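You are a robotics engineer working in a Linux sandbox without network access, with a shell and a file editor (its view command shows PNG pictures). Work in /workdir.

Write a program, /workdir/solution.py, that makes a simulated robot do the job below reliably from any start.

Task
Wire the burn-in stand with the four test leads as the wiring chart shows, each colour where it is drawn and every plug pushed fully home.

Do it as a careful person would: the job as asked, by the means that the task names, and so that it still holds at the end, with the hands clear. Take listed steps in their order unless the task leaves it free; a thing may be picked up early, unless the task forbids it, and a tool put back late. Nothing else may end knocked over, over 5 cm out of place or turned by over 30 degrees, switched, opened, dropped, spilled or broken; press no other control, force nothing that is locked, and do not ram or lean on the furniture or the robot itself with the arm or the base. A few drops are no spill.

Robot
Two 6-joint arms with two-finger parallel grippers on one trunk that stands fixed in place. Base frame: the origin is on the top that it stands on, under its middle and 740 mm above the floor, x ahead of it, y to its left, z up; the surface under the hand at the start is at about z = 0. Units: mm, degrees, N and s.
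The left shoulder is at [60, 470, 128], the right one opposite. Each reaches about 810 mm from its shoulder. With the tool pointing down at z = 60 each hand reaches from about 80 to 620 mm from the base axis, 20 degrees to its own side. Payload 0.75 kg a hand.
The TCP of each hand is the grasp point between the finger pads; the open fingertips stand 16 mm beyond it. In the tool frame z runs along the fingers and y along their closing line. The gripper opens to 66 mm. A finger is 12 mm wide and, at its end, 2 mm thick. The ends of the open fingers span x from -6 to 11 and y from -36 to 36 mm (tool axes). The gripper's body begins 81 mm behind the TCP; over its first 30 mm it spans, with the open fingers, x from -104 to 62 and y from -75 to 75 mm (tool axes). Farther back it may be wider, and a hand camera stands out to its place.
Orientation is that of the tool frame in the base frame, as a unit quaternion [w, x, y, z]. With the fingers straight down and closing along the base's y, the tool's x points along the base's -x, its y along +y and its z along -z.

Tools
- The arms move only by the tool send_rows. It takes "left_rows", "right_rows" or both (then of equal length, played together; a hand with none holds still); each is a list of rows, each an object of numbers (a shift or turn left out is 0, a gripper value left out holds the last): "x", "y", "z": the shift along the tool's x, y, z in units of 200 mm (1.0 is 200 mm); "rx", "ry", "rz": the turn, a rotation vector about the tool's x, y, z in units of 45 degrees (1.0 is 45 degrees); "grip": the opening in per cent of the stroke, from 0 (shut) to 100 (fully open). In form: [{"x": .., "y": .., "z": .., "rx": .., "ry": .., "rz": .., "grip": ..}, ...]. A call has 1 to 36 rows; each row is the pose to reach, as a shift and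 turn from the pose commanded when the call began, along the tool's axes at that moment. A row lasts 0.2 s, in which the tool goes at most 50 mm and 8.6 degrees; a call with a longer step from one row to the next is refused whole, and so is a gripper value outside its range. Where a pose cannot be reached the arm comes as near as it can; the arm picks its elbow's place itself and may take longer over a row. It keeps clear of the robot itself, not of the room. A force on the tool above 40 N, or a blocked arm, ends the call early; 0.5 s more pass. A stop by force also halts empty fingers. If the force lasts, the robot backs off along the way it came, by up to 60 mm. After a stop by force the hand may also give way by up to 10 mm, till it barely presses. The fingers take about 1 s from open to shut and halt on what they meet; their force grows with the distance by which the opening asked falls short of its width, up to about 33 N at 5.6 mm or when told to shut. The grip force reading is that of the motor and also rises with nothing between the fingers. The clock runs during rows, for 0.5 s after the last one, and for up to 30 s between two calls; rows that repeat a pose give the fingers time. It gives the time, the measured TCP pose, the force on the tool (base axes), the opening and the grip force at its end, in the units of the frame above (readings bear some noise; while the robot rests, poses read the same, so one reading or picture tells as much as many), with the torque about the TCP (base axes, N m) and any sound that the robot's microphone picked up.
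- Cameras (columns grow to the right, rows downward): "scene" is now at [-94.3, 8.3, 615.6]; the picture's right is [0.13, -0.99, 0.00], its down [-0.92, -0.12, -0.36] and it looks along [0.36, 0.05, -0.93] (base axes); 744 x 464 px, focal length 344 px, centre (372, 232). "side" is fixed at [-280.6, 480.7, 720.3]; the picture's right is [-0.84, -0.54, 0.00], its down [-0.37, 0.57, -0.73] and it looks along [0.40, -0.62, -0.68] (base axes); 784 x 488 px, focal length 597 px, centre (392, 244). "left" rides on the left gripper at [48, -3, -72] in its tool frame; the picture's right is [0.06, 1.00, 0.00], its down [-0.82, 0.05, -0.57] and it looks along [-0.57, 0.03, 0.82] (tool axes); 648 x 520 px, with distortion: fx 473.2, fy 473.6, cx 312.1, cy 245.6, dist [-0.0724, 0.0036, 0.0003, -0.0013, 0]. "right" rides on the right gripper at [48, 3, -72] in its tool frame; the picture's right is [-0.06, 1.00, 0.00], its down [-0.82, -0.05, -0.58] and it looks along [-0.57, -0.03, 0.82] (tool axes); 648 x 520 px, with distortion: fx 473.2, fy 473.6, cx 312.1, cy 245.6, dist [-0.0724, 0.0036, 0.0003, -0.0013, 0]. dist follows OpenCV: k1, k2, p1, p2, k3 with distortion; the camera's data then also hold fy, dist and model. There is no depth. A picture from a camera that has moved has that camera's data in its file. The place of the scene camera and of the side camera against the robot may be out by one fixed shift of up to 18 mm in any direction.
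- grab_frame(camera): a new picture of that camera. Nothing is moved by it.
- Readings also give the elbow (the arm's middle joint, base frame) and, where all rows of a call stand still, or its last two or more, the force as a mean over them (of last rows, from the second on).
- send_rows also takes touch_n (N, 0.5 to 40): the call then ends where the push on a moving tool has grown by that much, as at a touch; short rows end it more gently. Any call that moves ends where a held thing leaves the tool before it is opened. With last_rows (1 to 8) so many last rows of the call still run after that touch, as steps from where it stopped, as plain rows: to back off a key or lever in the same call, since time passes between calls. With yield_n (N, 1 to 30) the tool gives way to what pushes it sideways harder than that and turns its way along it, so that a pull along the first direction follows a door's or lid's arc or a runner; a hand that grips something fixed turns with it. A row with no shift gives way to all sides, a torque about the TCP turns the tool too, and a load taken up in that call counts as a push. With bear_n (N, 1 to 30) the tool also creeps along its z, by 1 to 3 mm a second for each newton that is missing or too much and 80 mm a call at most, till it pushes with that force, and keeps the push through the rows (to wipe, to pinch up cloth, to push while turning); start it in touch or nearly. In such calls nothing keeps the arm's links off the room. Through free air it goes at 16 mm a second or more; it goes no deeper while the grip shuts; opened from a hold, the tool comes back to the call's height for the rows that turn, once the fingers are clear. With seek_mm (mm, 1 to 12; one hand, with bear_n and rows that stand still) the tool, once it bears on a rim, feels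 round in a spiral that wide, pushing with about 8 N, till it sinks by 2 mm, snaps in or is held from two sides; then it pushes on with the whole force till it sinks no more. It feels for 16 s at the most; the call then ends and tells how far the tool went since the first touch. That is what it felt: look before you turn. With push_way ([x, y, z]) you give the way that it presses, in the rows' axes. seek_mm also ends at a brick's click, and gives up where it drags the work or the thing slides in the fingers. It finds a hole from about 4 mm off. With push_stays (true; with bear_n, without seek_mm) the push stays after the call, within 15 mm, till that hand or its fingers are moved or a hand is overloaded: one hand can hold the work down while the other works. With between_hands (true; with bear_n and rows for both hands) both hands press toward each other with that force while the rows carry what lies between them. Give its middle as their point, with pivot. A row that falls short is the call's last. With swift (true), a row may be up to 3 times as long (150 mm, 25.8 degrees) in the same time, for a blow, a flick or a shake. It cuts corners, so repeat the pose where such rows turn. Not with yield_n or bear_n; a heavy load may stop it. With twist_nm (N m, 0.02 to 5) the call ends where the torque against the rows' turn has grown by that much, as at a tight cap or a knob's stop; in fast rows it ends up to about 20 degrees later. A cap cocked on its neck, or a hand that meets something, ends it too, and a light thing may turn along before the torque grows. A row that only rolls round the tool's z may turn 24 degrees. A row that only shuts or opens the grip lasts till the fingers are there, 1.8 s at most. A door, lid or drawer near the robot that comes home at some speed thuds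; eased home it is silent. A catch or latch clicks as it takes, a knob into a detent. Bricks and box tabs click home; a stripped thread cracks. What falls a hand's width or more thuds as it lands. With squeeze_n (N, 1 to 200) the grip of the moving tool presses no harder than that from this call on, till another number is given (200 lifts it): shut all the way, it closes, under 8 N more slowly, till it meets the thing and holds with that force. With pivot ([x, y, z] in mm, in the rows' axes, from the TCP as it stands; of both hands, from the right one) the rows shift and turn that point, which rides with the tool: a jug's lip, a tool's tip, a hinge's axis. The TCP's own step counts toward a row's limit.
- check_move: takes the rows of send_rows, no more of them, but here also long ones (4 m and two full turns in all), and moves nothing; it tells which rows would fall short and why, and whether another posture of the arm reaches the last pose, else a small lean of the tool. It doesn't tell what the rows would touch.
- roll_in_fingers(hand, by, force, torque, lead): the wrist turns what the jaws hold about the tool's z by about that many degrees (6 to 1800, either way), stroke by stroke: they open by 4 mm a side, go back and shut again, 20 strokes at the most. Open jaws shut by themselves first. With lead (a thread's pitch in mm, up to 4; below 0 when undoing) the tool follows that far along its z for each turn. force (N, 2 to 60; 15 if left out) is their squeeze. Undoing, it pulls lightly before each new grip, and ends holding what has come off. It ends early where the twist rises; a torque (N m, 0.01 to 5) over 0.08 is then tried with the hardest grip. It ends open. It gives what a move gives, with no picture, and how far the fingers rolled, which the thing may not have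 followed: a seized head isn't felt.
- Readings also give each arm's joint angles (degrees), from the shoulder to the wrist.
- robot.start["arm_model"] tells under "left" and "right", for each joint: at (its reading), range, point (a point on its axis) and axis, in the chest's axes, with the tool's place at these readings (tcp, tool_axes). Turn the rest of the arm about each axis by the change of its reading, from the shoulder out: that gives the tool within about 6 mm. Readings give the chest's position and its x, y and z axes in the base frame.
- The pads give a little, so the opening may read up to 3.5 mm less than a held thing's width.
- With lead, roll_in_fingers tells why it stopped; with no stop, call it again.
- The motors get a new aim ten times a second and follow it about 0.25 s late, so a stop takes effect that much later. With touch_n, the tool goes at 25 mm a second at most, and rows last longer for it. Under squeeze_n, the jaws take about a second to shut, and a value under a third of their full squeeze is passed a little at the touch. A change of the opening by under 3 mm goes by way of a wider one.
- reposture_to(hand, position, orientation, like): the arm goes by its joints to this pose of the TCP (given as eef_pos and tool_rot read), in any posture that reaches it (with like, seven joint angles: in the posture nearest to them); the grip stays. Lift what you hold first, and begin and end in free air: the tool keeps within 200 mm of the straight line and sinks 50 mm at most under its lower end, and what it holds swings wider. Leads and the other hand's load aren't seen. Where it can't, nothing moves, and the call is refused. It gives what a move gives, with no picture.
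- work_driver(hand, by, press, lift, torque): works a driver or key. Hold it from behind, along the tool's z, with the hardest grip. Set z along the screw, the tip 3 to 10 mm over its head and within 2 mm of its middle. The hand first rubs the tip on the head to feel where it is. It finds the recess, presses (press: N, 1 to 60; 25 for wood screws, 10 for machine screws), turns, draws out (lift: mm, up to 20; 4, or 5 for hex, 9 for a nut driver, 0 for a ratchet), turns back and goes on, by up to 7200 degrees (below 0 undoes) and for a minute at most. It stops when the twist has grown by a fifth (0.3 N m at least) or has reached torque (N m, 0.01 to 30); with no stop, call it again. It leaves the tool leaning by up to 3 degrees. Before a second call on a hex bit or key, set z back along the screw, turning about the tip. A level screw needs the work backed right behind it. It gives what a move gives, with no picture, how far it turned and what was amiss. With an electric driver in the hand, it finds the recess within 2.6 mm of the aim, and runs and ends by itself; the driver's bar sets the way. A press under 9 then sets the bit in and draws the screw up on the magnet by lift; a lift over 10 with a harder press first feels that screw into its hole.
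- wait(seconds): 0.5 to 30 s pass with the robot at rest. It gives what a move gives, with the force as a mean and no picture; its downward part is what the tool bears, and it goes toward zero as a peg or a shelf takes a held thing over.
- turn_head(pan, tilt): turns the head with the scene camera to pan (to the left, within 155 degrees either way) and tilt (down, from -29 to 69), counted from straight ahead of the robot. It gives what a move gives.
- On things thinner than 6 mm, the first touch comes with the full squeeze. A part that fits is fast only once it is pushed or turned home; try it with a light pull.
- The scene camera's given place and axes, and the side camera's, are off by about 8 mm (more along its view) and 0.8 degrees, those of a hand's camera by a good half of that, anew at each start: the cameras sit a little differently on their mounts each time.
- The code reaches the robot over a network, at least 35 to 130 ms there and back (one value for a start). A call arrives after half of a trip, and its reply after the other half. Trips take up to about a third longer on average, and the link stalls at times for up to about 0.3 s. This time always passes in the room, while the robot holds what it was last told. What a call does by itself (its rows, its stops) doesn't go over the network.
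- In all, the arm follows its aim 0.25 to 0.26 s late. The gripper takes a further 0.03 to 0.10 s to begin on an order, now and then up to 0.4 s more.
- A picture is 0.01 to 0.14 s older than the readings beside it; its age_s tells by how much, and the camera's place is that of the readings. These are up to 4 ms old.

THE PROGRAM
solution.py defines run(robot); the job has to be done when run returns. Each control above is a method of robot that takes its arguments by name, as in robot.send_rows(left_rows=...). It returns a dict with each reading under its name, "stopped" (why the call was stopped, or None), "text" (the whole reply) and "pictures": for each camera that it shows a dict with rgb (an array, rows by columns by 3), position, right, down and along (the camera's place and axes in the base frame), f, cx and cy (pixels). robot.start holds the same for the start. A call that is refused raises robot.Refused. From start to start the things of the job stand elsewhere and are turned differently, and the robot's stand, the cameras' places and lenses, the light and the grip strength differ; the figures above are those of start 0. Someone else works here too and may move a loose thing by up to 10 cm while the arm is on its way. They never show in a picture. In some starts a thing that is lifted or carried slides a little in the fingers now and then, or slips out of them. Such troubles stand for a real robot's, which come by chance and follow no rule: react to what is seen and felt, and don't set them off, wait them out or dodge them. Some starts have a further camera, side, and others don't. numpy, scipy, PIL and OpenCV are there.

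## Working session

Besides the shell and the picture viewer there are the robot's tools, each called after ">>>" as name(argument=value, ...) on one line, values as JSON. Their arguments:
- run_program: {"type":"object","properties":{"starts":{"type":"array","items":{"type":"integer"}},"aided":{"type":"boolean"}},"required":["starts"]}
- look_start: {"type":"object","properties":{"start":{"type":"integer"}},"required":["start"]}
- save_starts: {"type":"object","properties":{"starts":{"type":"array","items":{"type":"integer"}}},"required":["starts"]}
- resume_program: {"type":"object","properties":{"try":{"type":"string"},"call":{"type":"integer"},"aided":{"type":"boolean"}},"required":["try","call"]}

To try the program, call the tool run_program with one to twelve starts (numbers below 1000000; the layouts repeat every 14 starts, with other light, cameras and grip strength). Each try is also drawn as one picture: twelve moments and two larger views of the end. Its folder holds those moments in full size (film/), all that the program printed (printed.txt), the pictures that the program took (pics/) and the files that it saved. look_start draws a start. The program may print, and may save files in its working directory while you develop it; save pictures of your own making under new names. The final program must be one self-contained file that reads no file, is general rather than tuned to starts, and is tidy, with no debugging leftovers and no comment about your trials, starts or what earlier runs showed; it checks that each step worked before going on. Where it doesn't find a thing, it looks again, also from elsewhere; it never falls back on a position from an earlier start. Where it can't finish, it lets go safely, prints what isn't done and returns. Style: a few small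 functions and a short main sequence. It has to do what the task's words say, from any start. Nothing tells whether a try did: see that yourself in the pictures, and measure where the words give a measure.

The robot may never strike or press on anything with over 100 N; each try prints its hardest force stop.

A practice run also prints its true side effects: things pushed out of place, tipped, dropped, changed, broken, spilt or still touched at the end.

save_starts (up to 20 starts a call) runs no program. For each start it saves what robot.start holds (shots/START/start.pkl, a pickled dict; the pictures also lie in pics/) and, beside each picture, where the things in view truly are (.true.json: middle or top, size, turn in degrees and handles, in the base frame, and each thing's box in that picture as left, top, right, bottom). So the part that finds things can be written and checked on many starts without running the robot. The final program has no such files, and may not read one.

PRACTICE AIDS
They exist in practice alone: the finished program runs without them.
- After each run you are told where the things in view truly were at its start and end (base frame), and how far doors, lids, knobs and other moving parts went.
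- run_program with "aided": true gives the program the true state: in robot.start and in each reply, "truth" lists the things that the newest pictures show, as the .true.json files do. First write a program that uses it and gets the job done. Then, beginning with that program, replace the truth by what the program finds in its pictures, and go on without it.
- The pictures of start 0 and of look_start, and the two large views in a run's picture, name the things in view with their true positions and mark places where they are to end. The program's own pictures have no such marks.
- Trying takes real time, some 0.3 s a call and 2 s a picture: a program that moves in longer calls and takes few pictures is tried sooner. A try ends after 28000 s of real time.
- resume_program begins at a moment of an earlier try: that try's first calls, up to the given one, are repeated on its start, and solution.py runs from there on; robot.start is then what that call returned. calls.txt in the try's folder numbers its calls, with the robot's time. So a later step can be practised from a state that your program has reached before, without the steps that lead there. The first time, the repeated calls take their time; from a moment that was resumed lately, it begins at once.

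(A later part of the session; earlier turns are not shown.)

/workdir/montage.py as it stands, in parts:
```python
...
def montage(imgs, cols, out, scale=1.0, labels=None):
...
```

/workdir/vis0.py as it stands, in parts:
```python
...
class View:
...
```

View /workdir/v/a.png

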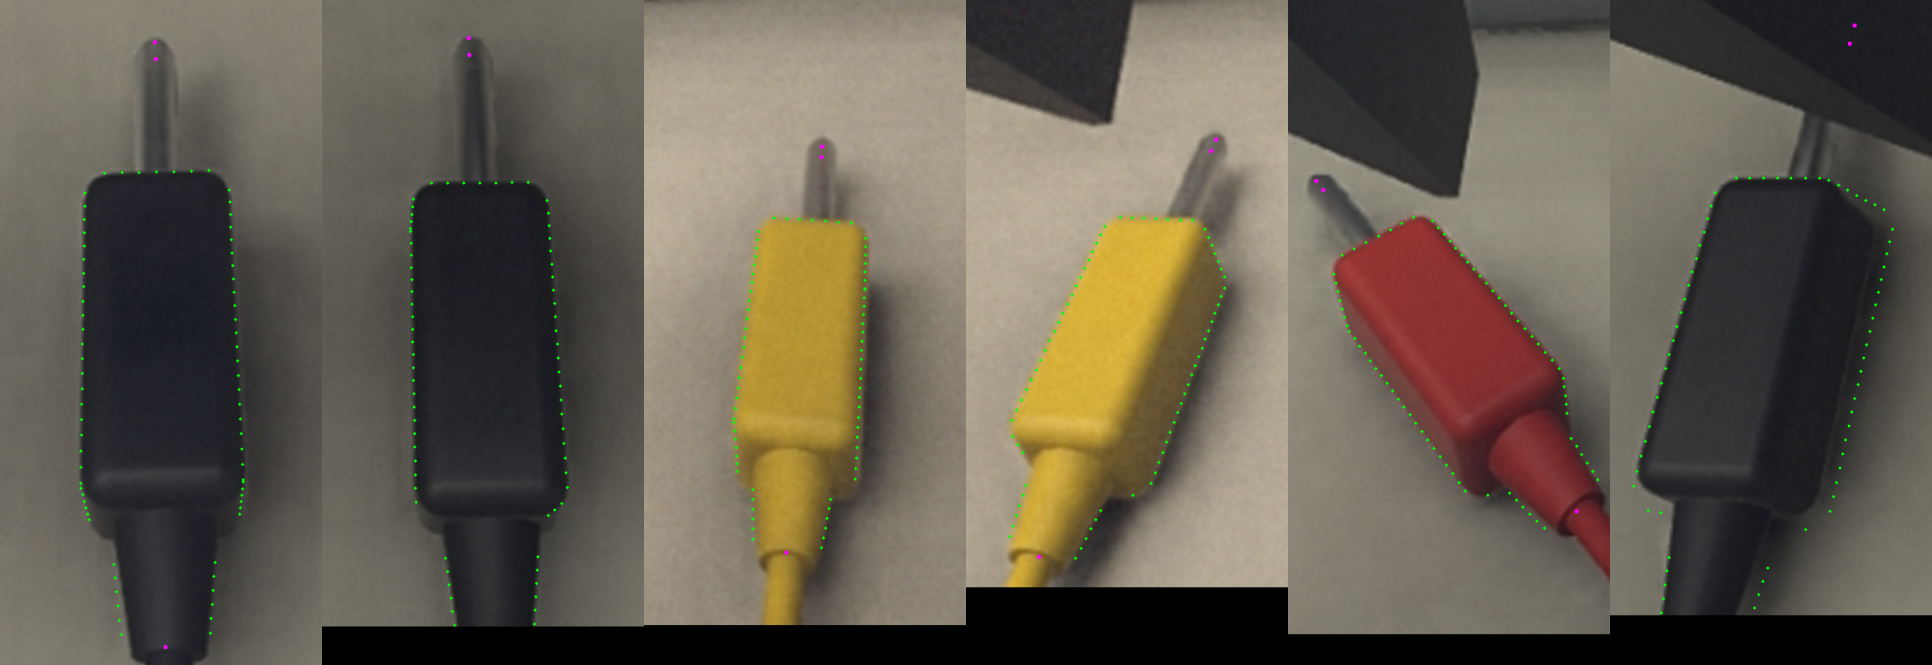

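```bash
cd /workdir && ls && cat lib0.py && cat kin.py && cat vis0.py && cat geo.py && cat t1.py && cat show.py
```

```text
exp.py
geo.py
kin.py
lib0.py
montage.py
pics
plot.py
runs
shots
show.py
solution.py
start0
t1.py
v
vis0.py
import pickle, time
import numpy as np
from scipy.spatial.transform import Rotation as Rot

LOG=[]
def rec(tag, r):
    LOG.append((tag, r))
    return r
def save():
    pickle.dump(LOG, open('log.pkl','wb'))

def pose(r, hand):
    w,x,y,z = r[hand+'_tool_rot']
    return np.array(r[hand+'_eef_pos'],float), Rot.from_quat([x,y,z,w]).as_matrix()

DOWN=np.diag([-1.,1,-1])
def tool_R(yaw=0,pitch=0,roll=0):
    return Rot.from_euler('z',yaw,degrees=True).as_matrix()@Rot.from_euler('x',roll,degrees=True).as_matrix()@Rot.from_euler('y',-pitch,degrees=True).as_matrix()@DOWN

def rows_for(R0, dp, dR, grip=None, step=35., turn=7., hold=1):
    sh=R0.T@dp; rv=Rot.from_matrix(R0.T@dR@R0).as_rotvec(degrees=True)
    n=int(max(1,np.ceil(np.linalg.norm(sh)/step),np.ceil(np.linalg.norm(rv)/turn)))
    rows=[]
    for k in list(range(1,n+1))+[n]*hold:
        s=k/n
        row=dict(zip(('x','y','z','rx','ry','rz'),map(float,np.r_[sh*s/200,rv*s/45])))
        if grip is not None: row['grip']=grip
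        rows.append(row)
    return rows

class Bot:
    def __init__(s,robot):
        s.robot=robot; s.r=robot.start; rec('start',s.r)
    def go(s,hand,p,R,grip=None,step=35.,**kw):
        p0,R0=pose(s.r,hand)
        rows=rows_for(R0,np.array(p,float)-p0,R@R0.T,grip,step)
        s.r=rec('go',s.robot.send_rows(**{hand+'_rows':rows},**kw))
        p1,R1=pose(s.r,hand)
        print('go',hand,np.round(p),'err',np.round(p1-p,1),np.round(Rot.from_matrix(R1@R.T).as_rotvec(degrees=True),1),'F',s.r[hand+'_contact_force'],s.r['stopped'],'t',s.r['clock'],list(s.r['pictures']))
        return s.r
    def shift(s,hand,d,grip=None,step=35.,**kw):
        p0,R0=pose(s.r,hand)
        rows=rows_for(R0,np.array(d,float),np.eye(3),grip,step)
        s.r=rec('shift',s.robot.send_rows(**{hand+'_rows':rows},**kw))
        p1,R1=pose(s.r,hand)
        print('shift',hand,np.round(d,1),'moved',np.round(p1-p0,1),np.round(Rot.from_matrix(R1@R0.T).as_rotvec(degrees=True),1),'F',s.r[hand+'_contact_force'],s.r['stopped'],'t',s.r['clock'])
        return s.r
    def pic(s,cam):
        r=rec('pic '+cam,s.robot.grab_frame(camera=cam))
        return r
class Kin:
    J=[0,1,3,4,5,6]
    def __init__(s,start,hand):
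        m=start['arm_model'][hand]
        s.at=np.array(m['at'])[s.J]; s.pt=np.array(m['point'])[s.J]+start['chest position']
        a=np.array(m['axis'])[s.J]; s.ax=a/np.linalg.norm(a,axis=1)[:,None]
        s.tcp=np.array(m['tcp'])+start['chest position']
        u,_,vt=np.linalg.svd(np.array(m['tool_axes']).T); s.R=u@vt
    def fk(s,q):
        R=np.eye(3);t=np.zeros(3);A=[];Pp=[]
        for a,p,d in zip(s.ax,s.pt,np.radians(q-s.at)):
            A.append(R@a);Pp.append(R@p+t)
            r=Rot.from_rotvec(a*d).as_matrix()
            t=t+R@(p-r@p);R=R@r
        p=R@s.tcp+t
        Jm=np.array([np.r_[np.radians(np.cross(a,p-c)),a] for a,c in zip(A,Pp)]).T
        return p,R@s.R,Jm
    def ik(s,p,R,q):
        q=np.array(q,float)
        for _ in range(30):
            p1,R1,Jm=s.fk(q)
            e=np.r_[p-p1,Rot.from_matrix(R@R1.T).as_rotvec(degrees=True)]
            if np.abs(e).max()<1e-4: break
            d=np.linalg.solve(Jm,e); q+=d/max(1,np.abs(d).max()/15)
        return q
import cv2
import numpy as np
from scipy.ndimage import map_coordinates
from scipy.spatial.transform import Rotation

MIX = {"red": (1, -.7, -.3), "yellow": (.5, .5, -1), "blue": (-.8, -.2, 1), "black": (-.33, -.34, -.33)}

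def turn(rotvec):
    return Rotation.from_rotvec(np.asarray(rotvec, float), degrees=True).as_matrix()

def rotvec(matrix):
    return Rotation.from_matrix(matrix).as_rotvec(degrees=True)

def unit(v):
    return v / np.linalg.norm(v, axis=-1, keepdims=True)

class View:
    def __init__(self, picture, place=None, axes=None):
        rgb = cv2.GaussianBlur(np.asarray(picture["rgb"], np.float32), (0, 0), 0.8)
        grey = rgb.mean(2)
        light = rgb[grey > np.percentile(grey, 70)]
        self.rgb = rgb / np.median(light, axis=0)
        self.lens = np.array([[picture["f"], 0, picture["cx"]], [0, picture.get("fy", picture["f"]), picture["cy"]], [0, 0, 1.]])
        self.dist = np.array(picture.get("dist", np.zeros(5)), float)
        self.place = np.array(picture["position"], float) if place is None else place
        self.axes = Rotation.from_matrix(np.c_[picture["right"], picture["down"], picture["along"]]).as_matrix() if axes is None else axes
        self.hidden = np.zeros(grey.shape, bool)
        self.strength = {c: self.rgb @ np.float32(m) for c, m in MIX.items()}

    def project(self, points):
        p = (np.asarray(points, float) - self.place) @ self.axes
        n = p[..., :2] / np.maximum(p[..., 2:], 1)
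        x, y = n[..., 0], n[..., 1]
        r2 = np.minimum(x * x + y * y, 2)
        k1, k2, p1, p2, k3 = self.dist
        k = 1 + r2 * (k1 + r2 * (k2 + r2 * k3))
        u = x * k + 2 * p1 * x * y + p2 * (r2 + 2 * x * x)
        v = y * k + 2 * p2 * x * y + p1 * (r2 + 2 * y * y)
        return np.stack([u * self.lens[0, 0] + self.lens[0, 2], v * self.lens[1, 1] + self.lens[1, 2]], -1)

    def rays(self, pixels):
        n = cv2.undistortPoints(np.array(pixels, float).reshape(-1, 1, 2), self.lens, self.dist)[:, 0]
        return unit(np.c_[n, np.ones(len(n))] @ self.axes.T)

    def on_level(self, pixels, z):
        d = self.rays(pixels)
        return self.place + d * ((z - self.place[2]) / d[:, 2:])

    def sees(self, pixels):
        h, w = self.hidden.shape
        u, v = np.moveaxis(np.round(pixels).astype(int), -1, 0)
        inside = (u > 1) & (u < w - 2) & (v > 1) & (v < h - 2)
        return inside & ~self.hidden[np.clip(v, 0, h - 1), np.clip(u, 0, w - 1)]

    def mask(self, colour):
        r, g, b = np.moveaxis(self.rgb, -1, 0)
        top = self.rgb.max(2) + 0.05
        if colour == "red":
            return (r - np.maximum(g, b)) > 0.3 * top
        if colour == "yellow":
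            return (np.minimum(r, g) - b) > 0.28 * top
        if colour == "blue":
            return (b - np.maximum(r, g)) > 0.22 * top
        around = cv2.morphologyEx(top, cv2.MORPH_CLOSE, np.ones((101, 101), np.uint8))
        return (top < 0.62 * around) & (top - self.rgb.min(2) < 0.17)

def sample(image, pixels):
    return map_coordinates(image, [pixels[..., 1], pixels[..., 0]], order=1, mode="nearest")

def edge_offsets(view, pixels, normals, colours, reach):
    steps = np.arange(-reach - 1.5, reach + 1.6, 0.5)
    line = pixels[:, None] + normals[:, None] * steps[:, None]
    values = np.zeros(line.shape[:2])
    for colour in set(colours):
        values[colours == colour] = sample(view.strength[colour], line[colours == colour])
    fall, steps = values[:, :-4] - values[:, 4:], steps[2:-2]
    best = np.argmax((fall * np.exp(-0.5 * (steps / reach) ** 2))[:, 1:-1], axis=1) + 1
    a, b, c = (fall[np.arange(len(best)), best + k] for k in (-1, 0, 1))
    offsets = steps[best] + 0.5 * np.clip((a - c) / np.minimum(2 * (a + c - 2 * b), -1e-9), -1, 1)
    return offsets, b

def fit_outline(view, outline, place, axes, slack, reaches=(8, 5, 3, 2, 2), expect=None, full=False):
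    """slack: sigma of shift (3) and turn (3) in the expected axes."""
    place0, axes0 = expect or (place, axes)
    for reach in reaches:
        points, normals, colours = outline(view, place, axes)
        pixels = view.project(points)
        seen = view.sees(pixels)
        if seen.sum() < 12:
            return None
        points, normals, colours, pixels = points[seen], normals[seen], colours[seen], pixels[seen]
        offsets, falls = edge_offsets(view, pixels, normals, colours, reach)
        moves = [np.tile(a, (len(points), 1)) for a in axes0.T] + [np.radians(np.cross(a, points - place)) for a in axes0.T]
        slope = np.stack([((view.project(points + 0.01 * m) - pixels) * normals).sum(1) * 100 for m in moves], 1)
        away = np.r_[place - place0, rotvec(axes @ axes0.T)].reshape(2, 3) @ axes0
        stiff = np.asarray(slack, float) ** -2
        step = np.zeros(6)
        for width in (reach, reach / 2, reach / 3, reach / 3):
            weights = (falls > 0.025) * 0.5 / (1 + ((offsets - slope @ step) / width) ** 2) ** 2
            step = np.linalg.solve(slope.T @ (slope * weights[:, None]) + np.diag(stiff), slope.T @ (weights * offsets) - stiff * away.ravel())
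        place, axes = place + axes0 @ step[:3], turn(axes0 @ step[3:]) @ axes
    left = offsets - slope @ step
    good = (np.abs(left) < 1.0) & (falls > 0.025)
    if full:
        return place, axes, good, pixels + normals * offsets[:, None], left, seen
    return place, axes, good.mean(), good.sum() / len(seen)

PLUG = dict(half=15., wide=6.5, r=1.8, boot=10., r1=4.5, r2=3.4, pin=18.)

def plug_outline(colour, G=PLUG, pin=False):
    core = np.array([[x, y, z] for x in (-1, 1) for y in (-1, 1) for z in (-1, 1)]) * (np.array([G['half'], G['wide'], G['wide']]) - G['r'])
    def outline(view, place, axes):
        corners = place + core @ axes.T
        flat = view.project(corners)
        ring = cv2.convexHull(flat.astype(np.float32), returnPoints=False)[:, 0]
        points, outs = [], []
        share = np.linspace(0, 1, 12)[:, None]
        for i, j in zip(ring, np.roll(ring, -1)):
            n = max(2, int(np.linalg.norm(corners[j] - corners[i]) * min(1, np.linalg.norm(flat[j]-flat[i])/15) / 1.2))
            out = unit(np.cross(corners[j] - corners[i], corners[i] - view.place))
            out *= np.sign(out @ (corners[i] - place))
            points.append(np.linspace(corners[i], corners[j], n) + G['r'] * out)
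            outs.append(np.tile(out, (n, 1)))
        points, outs = np.concatenate(points), np.concatenate(outs)
        side = unit(np.cross(axes[:, 0], place - view.place))
        rear = (outs @ axes[:, 0] < -0.2) & (np.abs((points - place) @ side) < G['r1'] + 1)
        points, outs = points[~rear], outs[~rear]
        share = np.linspace(0.35, 0.9, 6)[:, None]
        for s in (side, -side):
            points = np.r_[points, place - axes[:, 0] * (G['half'] + G['boot'] * share) + s * (G['r1'] + (G['r2'] - G['r1']) * share)]
            outs = np.r_[outs, np.tile(s, (6, 1))]
        return points, unit(view.project(points + 0.1 * outs) - view.project(points)), np.full(len(points), colour)
    return outline
import numpy as np, cv2, json, glob, pickle
from scipy.spatial.transform import Rotation as Rot
def loadpic(path):
    j=json.load(open(path[:-4]+'.json')); j={k:(np.array(v) if isinstance(v,list) else v) for k,v in j.items()}
    j['rgb']=cv2.imread(path)[:,:,::-1].copy(); return j
def P(run,n): return loadpic(glob.glob(f'/workdir/runs/{run}*/pics/{n:03d}_*.png')[0])
def KD(p): return np.array([[p['f'],0,p['cx']],[0,p.get('fy',p['f']),p['cy']],[0,0,1.]]), np.array(p.get('dist',np.zeros(5)),float)
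def axes(p):
    R=np.c_[p['right'],p['down'],p['along']]; u,s,vt=np.linalg.svd(R); return u@vt
def proj(p,X,R=None,C=None):
    R=axes(p) if R is None else R; C=p['position'] if C is None else C
    K,D=KD(p); Xc=(np.atleast_2d(X)-C)@R
    return cv2.projectPoints(Xc.astype(float),np.zeros(3),np.zeros(3),K,D)[0][:,0]
def rays(p,uv,R=None):
    R=axes(p) if R is None else R
    K,D=KD(p); n=cv2.undistortPoints(np.array(uv,float).reshape(-1,1,2),K,D)[:,0]
    d=np.c_[n,np.ones(len(n))]@R.T; return d/np.linalg.norm(d,axis=1)[:,None]
def tri(obs):
    A=np.zeros((3,3));b=np.zeros(3)
    for C,d in obs:
        M=np.eye(3)-np.outer(d,d);A+=M;b+=M@C
    X=np.linalg.solve(A,b)
    return X,[np.round((np.eye(3)-np.outer(d,d))@(C-X),1) for C,d in obs]
def onz(p,uv,z):
    d=rays(p,uv); return p['position']+d*((z-p['position'][2])/d[:,2])[:,None]
from geo import P as Pic
from vis0 import *
import pickle
np.set_printoptions(precision=2,suppress=True)
from montage import montage
ims=[]
def up(u,v): return [647-u%648,519-v%520]
for run,n,col,uv,yaw in [('003',4,'black',up(332,360),2),('002',54,'black',up(1021,940),2),('002',63,'yellow',up(1666,1455),-9),('002',63,'yellow',up(1450,1470),-5),('002',61,'red',up(904,1455),40),('002',54,'black',up(752,940),2)]:
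    p=Pic(run,n); v=View(p)
    pl=v.on_level([uv],10)[0]; pl[2]=6.5
    r=fit_outline(v,plug_outline(col),pl,turn([0,0,yaw]),[20,20,20,20,20,20],full=True,reaches=(12,8,5,3,2,2))
    print(r[0],rotvec(r[1]),r[2].mean(),r[4][r[2]].std())
    S=4;im=cv2.resize(p['rgb'][:,:,::-1],None,fx=S,fy=S,interpolation=cv2.INTER_CUBIC)
    pts=v.project(plug_outline(col)(v,r[0],r[1])[0])
    for q in pts: cv2.circle(im,tuple(((q+.5)*S).astype(int)),2,(0,255,0),-1)
    for x in (33,31,-25):
        q=v.project(r[0]+r[1]@[x,0,0]); cv2.circle(im,tuple(((q+.5)*S).astype(int)),3,(255,0,255),-1)
    c=((v.project(r[0])+.5)*S).astype(int)
    im=cv2.copyMakeBorder(im,500,500,500,500,0)
    ims.append(im[c[1]+500-450:c[1]+500+500,c[0]+500-230:c[0]+500+230][::-1,::-1])
montage(ims,6,'v/a.png',0.7)
import sys,cv2,glob,os
from montage import montage
out,cols,scale,run=sys.argv[1],int(sys.argv[2]),float(sys.argv[3]),sys.argv[4]
fs=[glob.glob(f'runs/{run}*/pics/{int(n):03d}_*.png')[0] for n in sys.argv[5:]]
ims=[cv2.imread(f) for f in fs]
ims=[i[::-1,::-1] if ('left' in f or 'right' in f) else i for i,f in zip(ims,fs)]
montage(ims,cols,out,scale,[os.path.basename(f)[:-4] for f in fs])
```

```bash
cd /workdir && cat solution.py && ls runs && ls runs/010_start0 runs/010_start0/pics && cat shots/0/pics/000_left.true.json | head -c 5000
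```

```text
import pickle, time
import numpy as np
from scipy.spatial.transform import Rotation as Rot

LOG=[]
def rec(tag, r):
    LOG.append((tag, r))
    return r
def save():
    pickle.dump(LOG, open('log.pkl','wb'))

def pose(r, hand):
    w,x,y,z = r[hand+'_tool_rot']
    return np.array(r[hand+'_eef_pos'],float), Rot.from_quat([x,y,z,w]).as_matrix()

DOWN=np.diag([-1.,1,-1])
def tool_R(yaw=0,pitch=0,roll=0):
    return Rot.from_euler('z',yaw,degrees=True).as_matrix()@Rot.from_euler('x',roll,degrees=True).as_matrix()@Rot.from_euler('y',-pitch,degrees=True).as_matrix()@DOWN

def rows_for(R0, dp, dR, grip=None, step=35., turn=7., hold=1):
    sh=R0.T@dp; rv=Rot.from_matrix(R0.T@dR@R0).as_rotvec(degrees=True)
    n=int(max(1,np.ceil(np.linalg.norm(sh)/step),np.ceil(np.linalg.norm(rv)/turn)))
    rows=[]
    for k in list(range(1,n+1))+[n]*hold:
        s=k/n
        row=dict(zip(('x','y','z','rx','ry','rz'),map(float,np.r_[sh*s/200,rv*s/45])))
        if grip is not None: row['grip']=grip
        rows.append(row)
    return rows

class Bot:
    def __init__(s,robot):
        s.robot=robot; s.r=robot.start; rec('start',s.r)
    def go(s,hand,p,R,grip=None,step=35.,**kw):
        p0,R0=pose(s.r,hand)
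        rows=rows_for(R0,np.array(p,float)-p0,R@R0.T,grip,step)
        s.r=rec('go',s.robot.send_rows(**{hand+'_rows':rows},**kw))
        p1,R1=pose(s.r,hand)
        print('go',hand,np.round(p),'err',np.round(p1-p,1),np.round(Rot.from_matrix(R1@R.T).as_rotvec(degrees=True),1),'F',s.r[hand+'_contact_force'],s.r['stopped'],'t',s.r['clock'],list(s.r['pictures']))
        return s.r
    def shift(s,hand,d,grip=None,step=35.,**kw):
        p0,R0=pose(s.r,hand)
        rows=rows_for(R0,np.array(d,float),np.eye(3),grip,step)
        s.r=rec('shift',s.robot.send_rows(**{hand+'_rows':rows},**kw))
        p1,R1=pose(s.r,hand)
        print('shift',hand,np.round(d,1),'moved',np.round(p1-p0,1),np.round(Rot.from_matrix(R1@R0.T).as_rotvec(degrees=True),1),'F',s.r[hand+'_contact_force'],s.r['stopped'],'t',s.r['clock'])
        return s.r
    def pic(s,cam):
        r=rec('pic '+cam,s.robot.grab_frame(camera=cam))
        return r
def run(robot):
    b=Bot(robot)
    for h,s in (('left',1),('right',-1)):
        b.go(h,[280,450*s,300],tool_R())
    for h,s,ys in (('left',1,(320,160,0)),('right',-1,(-320,-160,0))):
        for y in ys:
            b.go(h,[150,y,170],tool_R(0,-22)); b.pic(h)
        b.go(h,[170,0,300],tool_R(0,38)); b.pic(h)
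        for y in ys[::-1]:
            b.go(h,[140,y,125],tool_R(0,17)); b.pic(h)
        b.go(h,[280,450*s,300],tool_R())
002_start0
003_start0
004_start0
005_start0
005_start1
006_start0
007_start0
008_start0
009_start0
010_start0
010_start1
010_start10
010_start11
010_start2
010_start3
010_start4
010_start5
010_start6
010_start7
010_start8
010_start9
runs/010_start0:
calls.txt
film
film.png
pics
printed.txt
solution.py

runs/010_start0/pics:
000_left.json
000_left.png
000_right.json
000_right.png
000_scene.json
000_scene.png
000_side.json
000_side.png
005_left.json
005_left.png
007_left.json
007_left.png
009_left.json
009_left.png
012_left.json
012_left.png
014_left.json
014_left.png
016_left.json
016_left.png
019_left.json
019_left.png
022_right.json
022_right.png
025_right.json
025_right.png
027_right.json
027_right.png
029_right.json
029_right.png
032_right.json
032_right.png
034_right.json
034_right.png
036_right.json
036_right.png
{"time_s": 0.0, "things": [{"name": "black test lead", "centre": [-8.0, 187.0, 3.0], "corners": [[91.0, 218.0, 7.0], [-83.0, 214.0, 1.0], [-80.0, 164.0, 1.0], [89.0, 148.0, 7.0]], "top_z": 7.0}, {"name": "black plug", "centre": [118.0, 217.0, 7.0], "size": [13.0, 13.0, 58.0], "yaw": -92.0, "tilt": 90, "foot_top_z": [0.0, 13.0]}, {"name": "black plug", "centre": [116.0, 147.0, 7.0], "size": [13.0, 13.0, 58.0], "yaw": -92.0, "tilt": 90, "foot_top_z": [0.0, 13.0]}, {"name": "red test lead", "centre": [109.0, -100.0, 3.0], "corners": [[210.0, -71.0, 7.0], [168.0, -14.0, 7.0], [32.0, -124.0, 2.0], [63.0, -161.0, 2.0]], "top_z": 7.0}, {"name": "red plug", "centre": [190.0, 2.0, 7.0], "size": [13.0, 13.0, 58.0], "yaw": -54.0, "tilt": 90, "foot_top_z": [0.0, 13.0]}, {"name": "red plug", "centre": [232.0, -55.0, 7.0], "size": [13.0, 13.0, 58.0],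 "yaw": -54.0, "tilt": 90, "foot_top_z": [0.0, 13.0], "box": [148, -40, 159, -32]}, {"name": "blue test lead", "centre": [70.0, -202.0, 3.0], "corners": [[170.0, -212.0, 7.0], [162.0, -147.0, 7.0], [-12.0, -200.0, 2.0], [4.0, -242.0, 2.0]], "top_z": 7.0}, {"name": "blue plug", "centre": [188.0, -141.0, 7.0], "size": [13.0, 13.0, 58.0], "yaw": -77.0, "tilt": 90, "foot_top_z": [0.0, 13.0]}, {"name": "blue plug", "centre": [196.0, -208.0, 7.0], "size": [13.0, 13.0, 58.0], "yaw": -81.0, "tilt": 90, "foot_top_z": [0.0, 13.0]}, {"name": "yellow test lead", "centre": [99.0, -275.0, 4.0], "corners": [[197.0, -256.0, 7.0], [25.0, -245.0, 6.0], [23.0, -287.0, 3.0], [195.0, -322.0, 7.0]], "top_z": 7.0}, {"name": "yellow plug", "centre": [223.0, -260.0, 7.0], "size": [13.0, 13.0, 58.0], "yaw": -98.0, "tilt": 90, "foot_top_z": [0.0, 13.0]}, {"name": "yellow plug", "centre": [221.0, -328.0, 7.0], "size": [13.0, 13.0, 58.0], "yaw": -102.0, "tilt": 90, "foot_top_z": [0.0, 13.0]}, {"name": "wiring chart", "centre": [531.0, -139.0, 133.0], "size": [420.0, 193.0, 265.0], "yaw": -93.0, "tilt": 0, "foot_top_z": [0.0, 265.0], "box": [-42, 233, 371, 534]}]}
```

```bash
cd /workdir && cat montage.py && python3 show.py v/a.png 4 0.7 010_start0 5 7 9 12 14 16 19 22 25 27 29 32 && ls runs/008_start0/pics | grep png | tr '\n' ' ' && ls runs/009_start0/pics | grep png | tr '\n' ' '
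```

```text
import sys, cv2, numpy as np
def montage(imgs, cols, out, scale=1.0, labels=None):
    h=max(i.shape[0] for i in imgs); w=max(i.shape[1] for i in imgs)
    rows=(len(imgs)+cols-1)//cols
    M=np.zeros((rows*h,cols*w,3),np.uint8)
    for k,i in enumerate(imgs):
        i=i.copy()
        if labels: cv2.putText(i,str(labels[k]),(4,18),0,0.6,(0,255,0),2)
        M[k//cols*h:k//cols*h+i.shape[0],k%cols*w:k%cols*w+i.shape[1]]=i
    if scale!=1: M=cv2.resize(M,None,fx=scale,fy=scale,interpolation=cv2.INTER_AREA if scale<1 else cv2.INTER_CUBIC)
    cv2.imwrite(out,M)
if __name__=='__main__':
    out,cols,scale=sys.argv[1],int(sys.argv[2]),float(sys.argv[3])
    fs=sys.argv[4:]
    montage([cv2.imread(f) for f in fs],cols,out,scale,[f.split('/')[-1][:-4] if 'shots' not in f else f.split('/')[1] for f in fs])
026_left.png 028_left.png 030_left.png 033_left.png 036_left.png 038_left.png 040_left.png 043_left.png 046_left.png 049_left.png 053_left.png 056_left.png 060_left.png 063_left.png 035_left.png 038_left.png 040_left.png 043_left.png 045_left.png 
```

View /workdir/v/a.png

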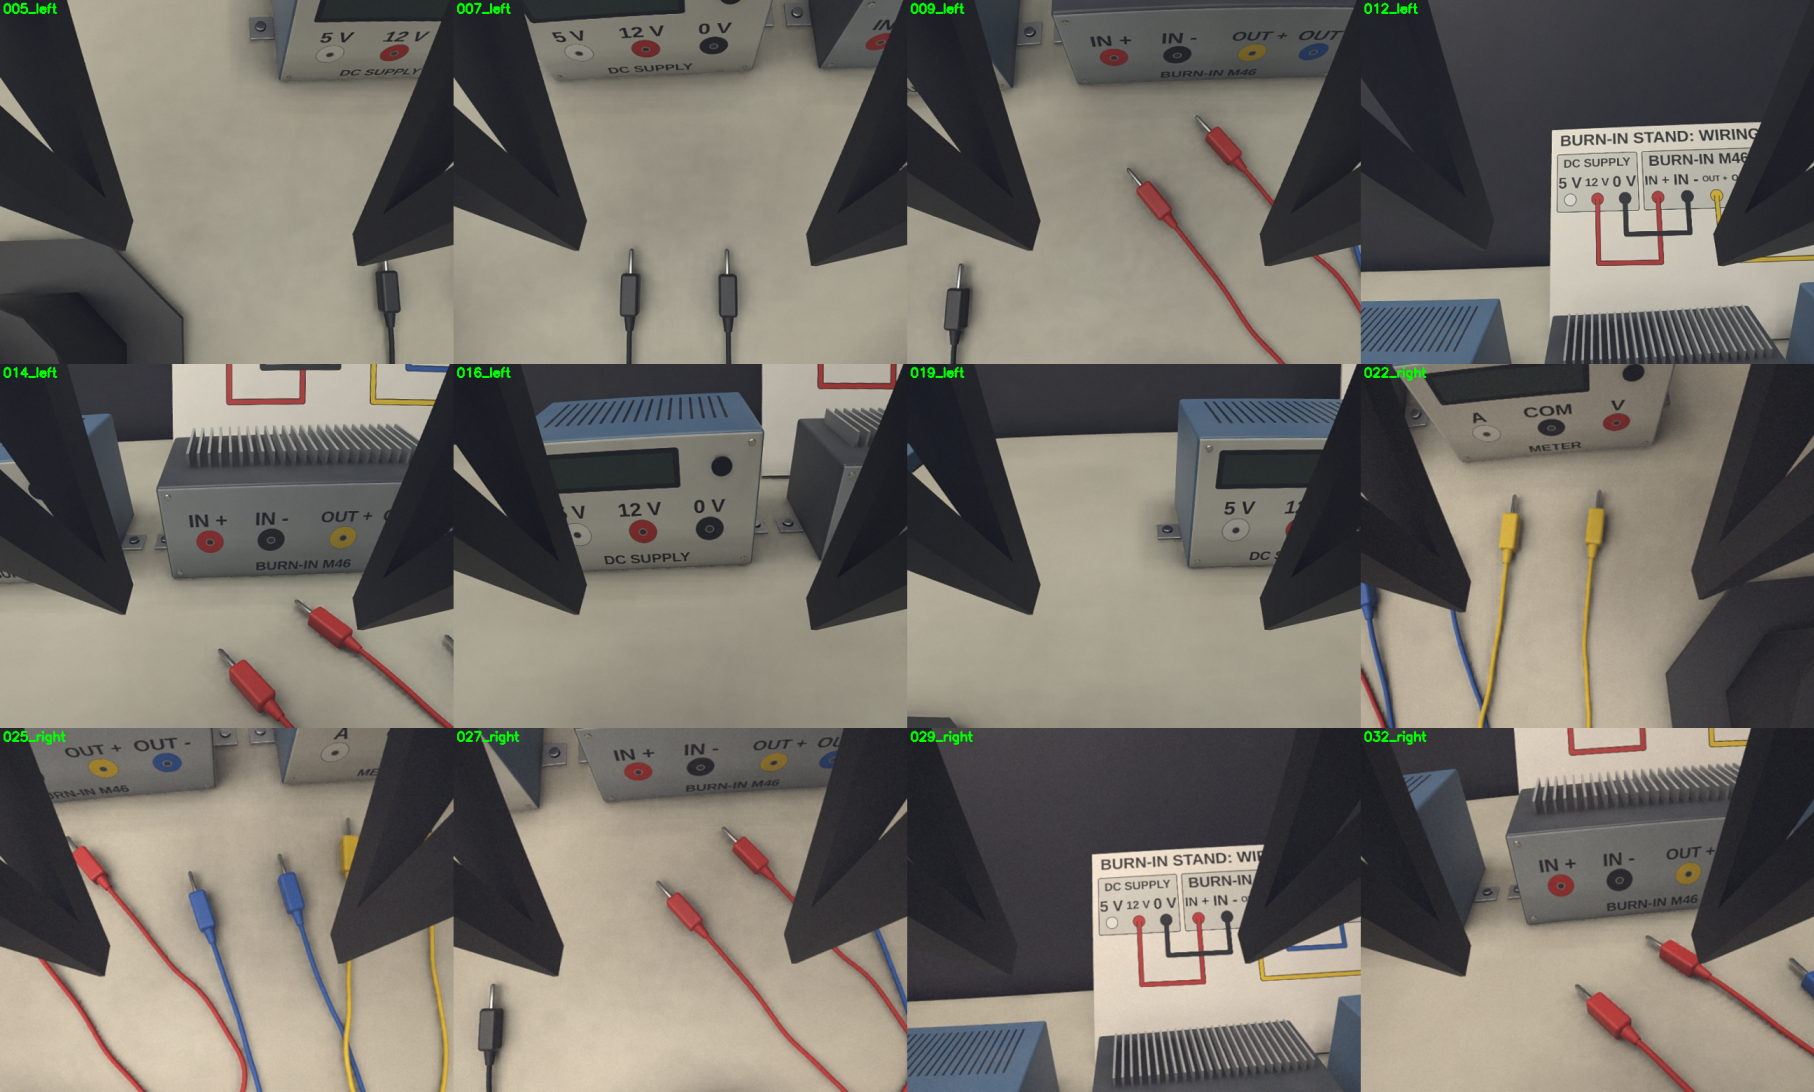

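View /workdir/start0/pics/000_side.png

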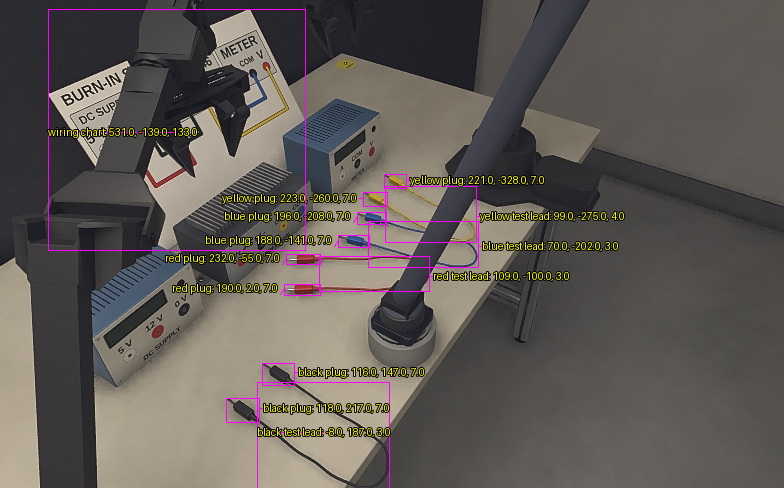

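```bash
cd /workdir && python3 show.py v/a.png 3 0.95 008_start0 26 28 30 38 43 46 && cat exp.py | head -80; ls runs/00[2-9]*/ | head -80; cat runs/009_start0/calls.txt | cut -c1-160 | tail -30
```

```text
def brief(r,h='left'):
    print('   ',{k[len(h)+1:]:v for k,v in r.items() if k.startswith(h) and ('pos' in k or 'force' in k or 'width' in k)}, r['stopped'], r['clock'],[l for l in r['text'].split('\n') if not l.startswith(('left','right','chest','head','clock','stopped'))])
def tr(b,h='left'):
    r=b.pic(h); T=[t for t in r['truth'] if t['name']=='black plug']
    p,_=pose(b.r,h)
    t=min(T,key=lambda t:np.linalg.norm(t['centre']-p)); print('   truth',t['centre'],t['yaw'],t['tilt'],t['foot_top_z'])
    return np.array(t['centre']),t['yaw']+90
runs/002_start0/:
calls.txt
film
film.png
log.pkl
pics
printed.txt
solution.py

runs/003_start0/:
calls.txt
film
film.png
log.pkl
pics
printed.txt
solution.py

runs/004_start0/:
calls.txt
film
film.png
log.pkl
pics
printed.txt
solution.py

runs/005_start0/:
D.pkl
calls.txt
film
film.png
pics
printed.txt
solution.py

runs/005_start1/:
calls.txt
film
film.png
pics
printed.txt
solution.py

runs/006_start0/:
calls.txt
film
film.png
log.pkl
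pics
printed.txt
solution.py

runs/007_start0/:
calls.txt
film
film.png
log.pkl
pics
printed.txt
solution.py

runs/008_start0/:
calls.txt
film
film.png
log.pkl
pics
printed.txt
solution.py

runs/009_start0/:
calls.txt
film
film.png
log.pkl
pics
printed.txt
solution.py
8 9.2 s send_rows
9 9.3 s grab_frame
10 10.5 s send_rows
11 10.6 s grab_frame
12 12.2 s send_rows
13 12.3 s grab_frame
14 13.3 s send_rows
15 13.4 s grab_frame
16 14.4 s send_rows
17 14.5 s grab_frame
18 15.5 s send_rows
19 15.6 s grab_frame
20 16.6 s send_rows
21 17.6 s send_rows
22 17.7 s grab_frame
23 18.8 s send_rows
24 18.9 s grab_frame
25 19.9 s send_rows
26 19.9 s grab_frame
27 20.9 s send_rows
28 24.1 s send_rows
29 24.1 s grab_frame
30 27.2 s send_rows
31 27.3 s grab_frame
32 30.3 s send_rows
33 30.4 s grab_frame
34 33.4 s send_rows
35 33.5 s grab_frame
36 35.0 s send_rows
37 35.2 s grab_frame
```

View /workdir/v/a.png

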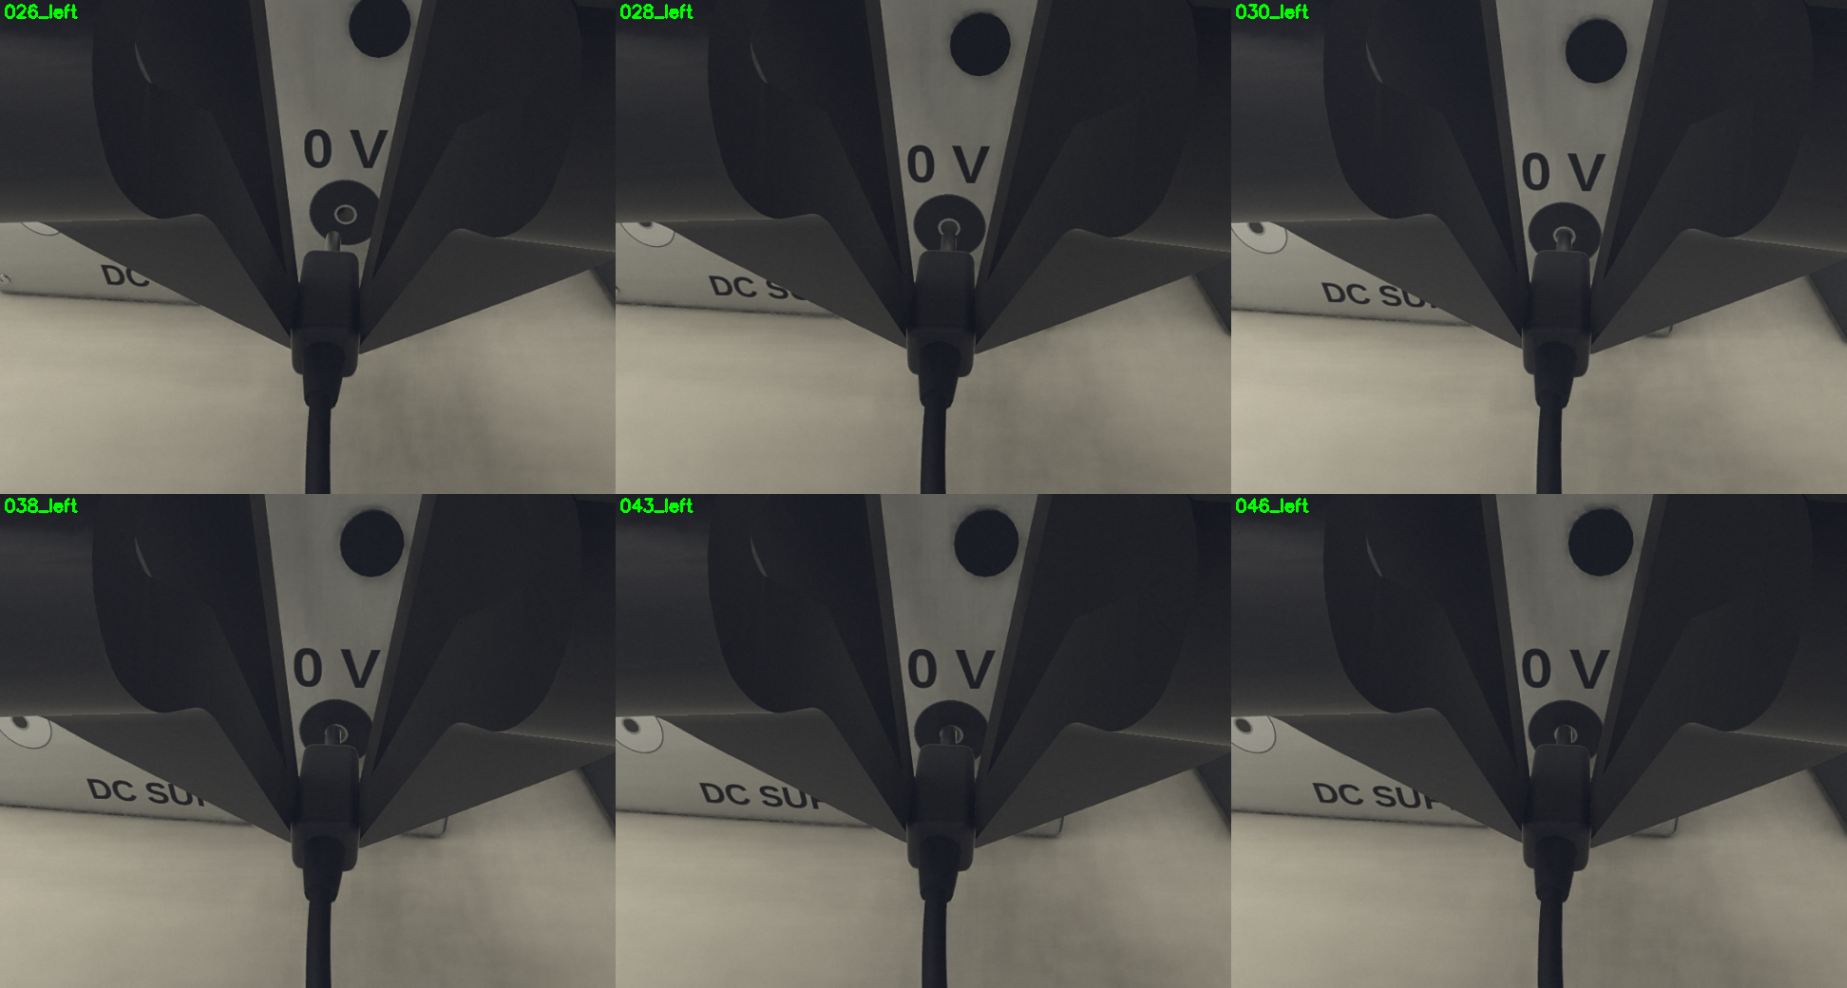

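```bash
cd /workdir && cat > t2.py <<'EOF'
from geo import P as Pic
from vis0 import *
from montage import montage
ims=[]
for s in range(12):
    for ns in ((5,7,9),(22,25,27)):
        vs=[View(Pic(f'010_start{s}/',n)) for n in ns]
        comp=np.max([v.rgb for v in vs],0)
        ims.append(np.clip(comp[::-1,::-1,::-1]*200,0,255).astype(np.uint8))
montage(ims,6,'v/a.png',0.45)
EOF
sed -i "s#/workdir/runs/{run}\*/pics#/workdir/runs/{run if run.endswith(\"/\") else run+\"*/\"}pics#" geo.py && grep -n "def P" geo.py && python3 t2.py
```

```text
6:def P(run,n): return loadpic(glob.glob(f'/workdir/runs/{run if run.endswith("/") else run+"*/"}pics/{n:03d}_*.png')[0])Traceback (most recent call last):
  File "/workdir/t2.py", line 7, in <module>
    vs=[View(Pic(f'010_start{s}/',n)) for n in ns]
             ~~~^^^^^^^^^^^^^^^^^^^^
  File "/workdir/geo.py", line 6, in P
    def P(run,n): return loadpic(glob.glob(f'/workdir/runs/{run if run.endswith("/") else run+"*/"}pics/{n:03d}_*.png')[0])
                                 ~~~~~~~~~~~~~~~~~~~~~~~~~~~~~~~~~~~~~~~~~~~~~~~~~~~~~~~~~~~~~~~~~~~~~~~~~~~~~~~~~~~~~~^^^
IndexError: list index out of range
```

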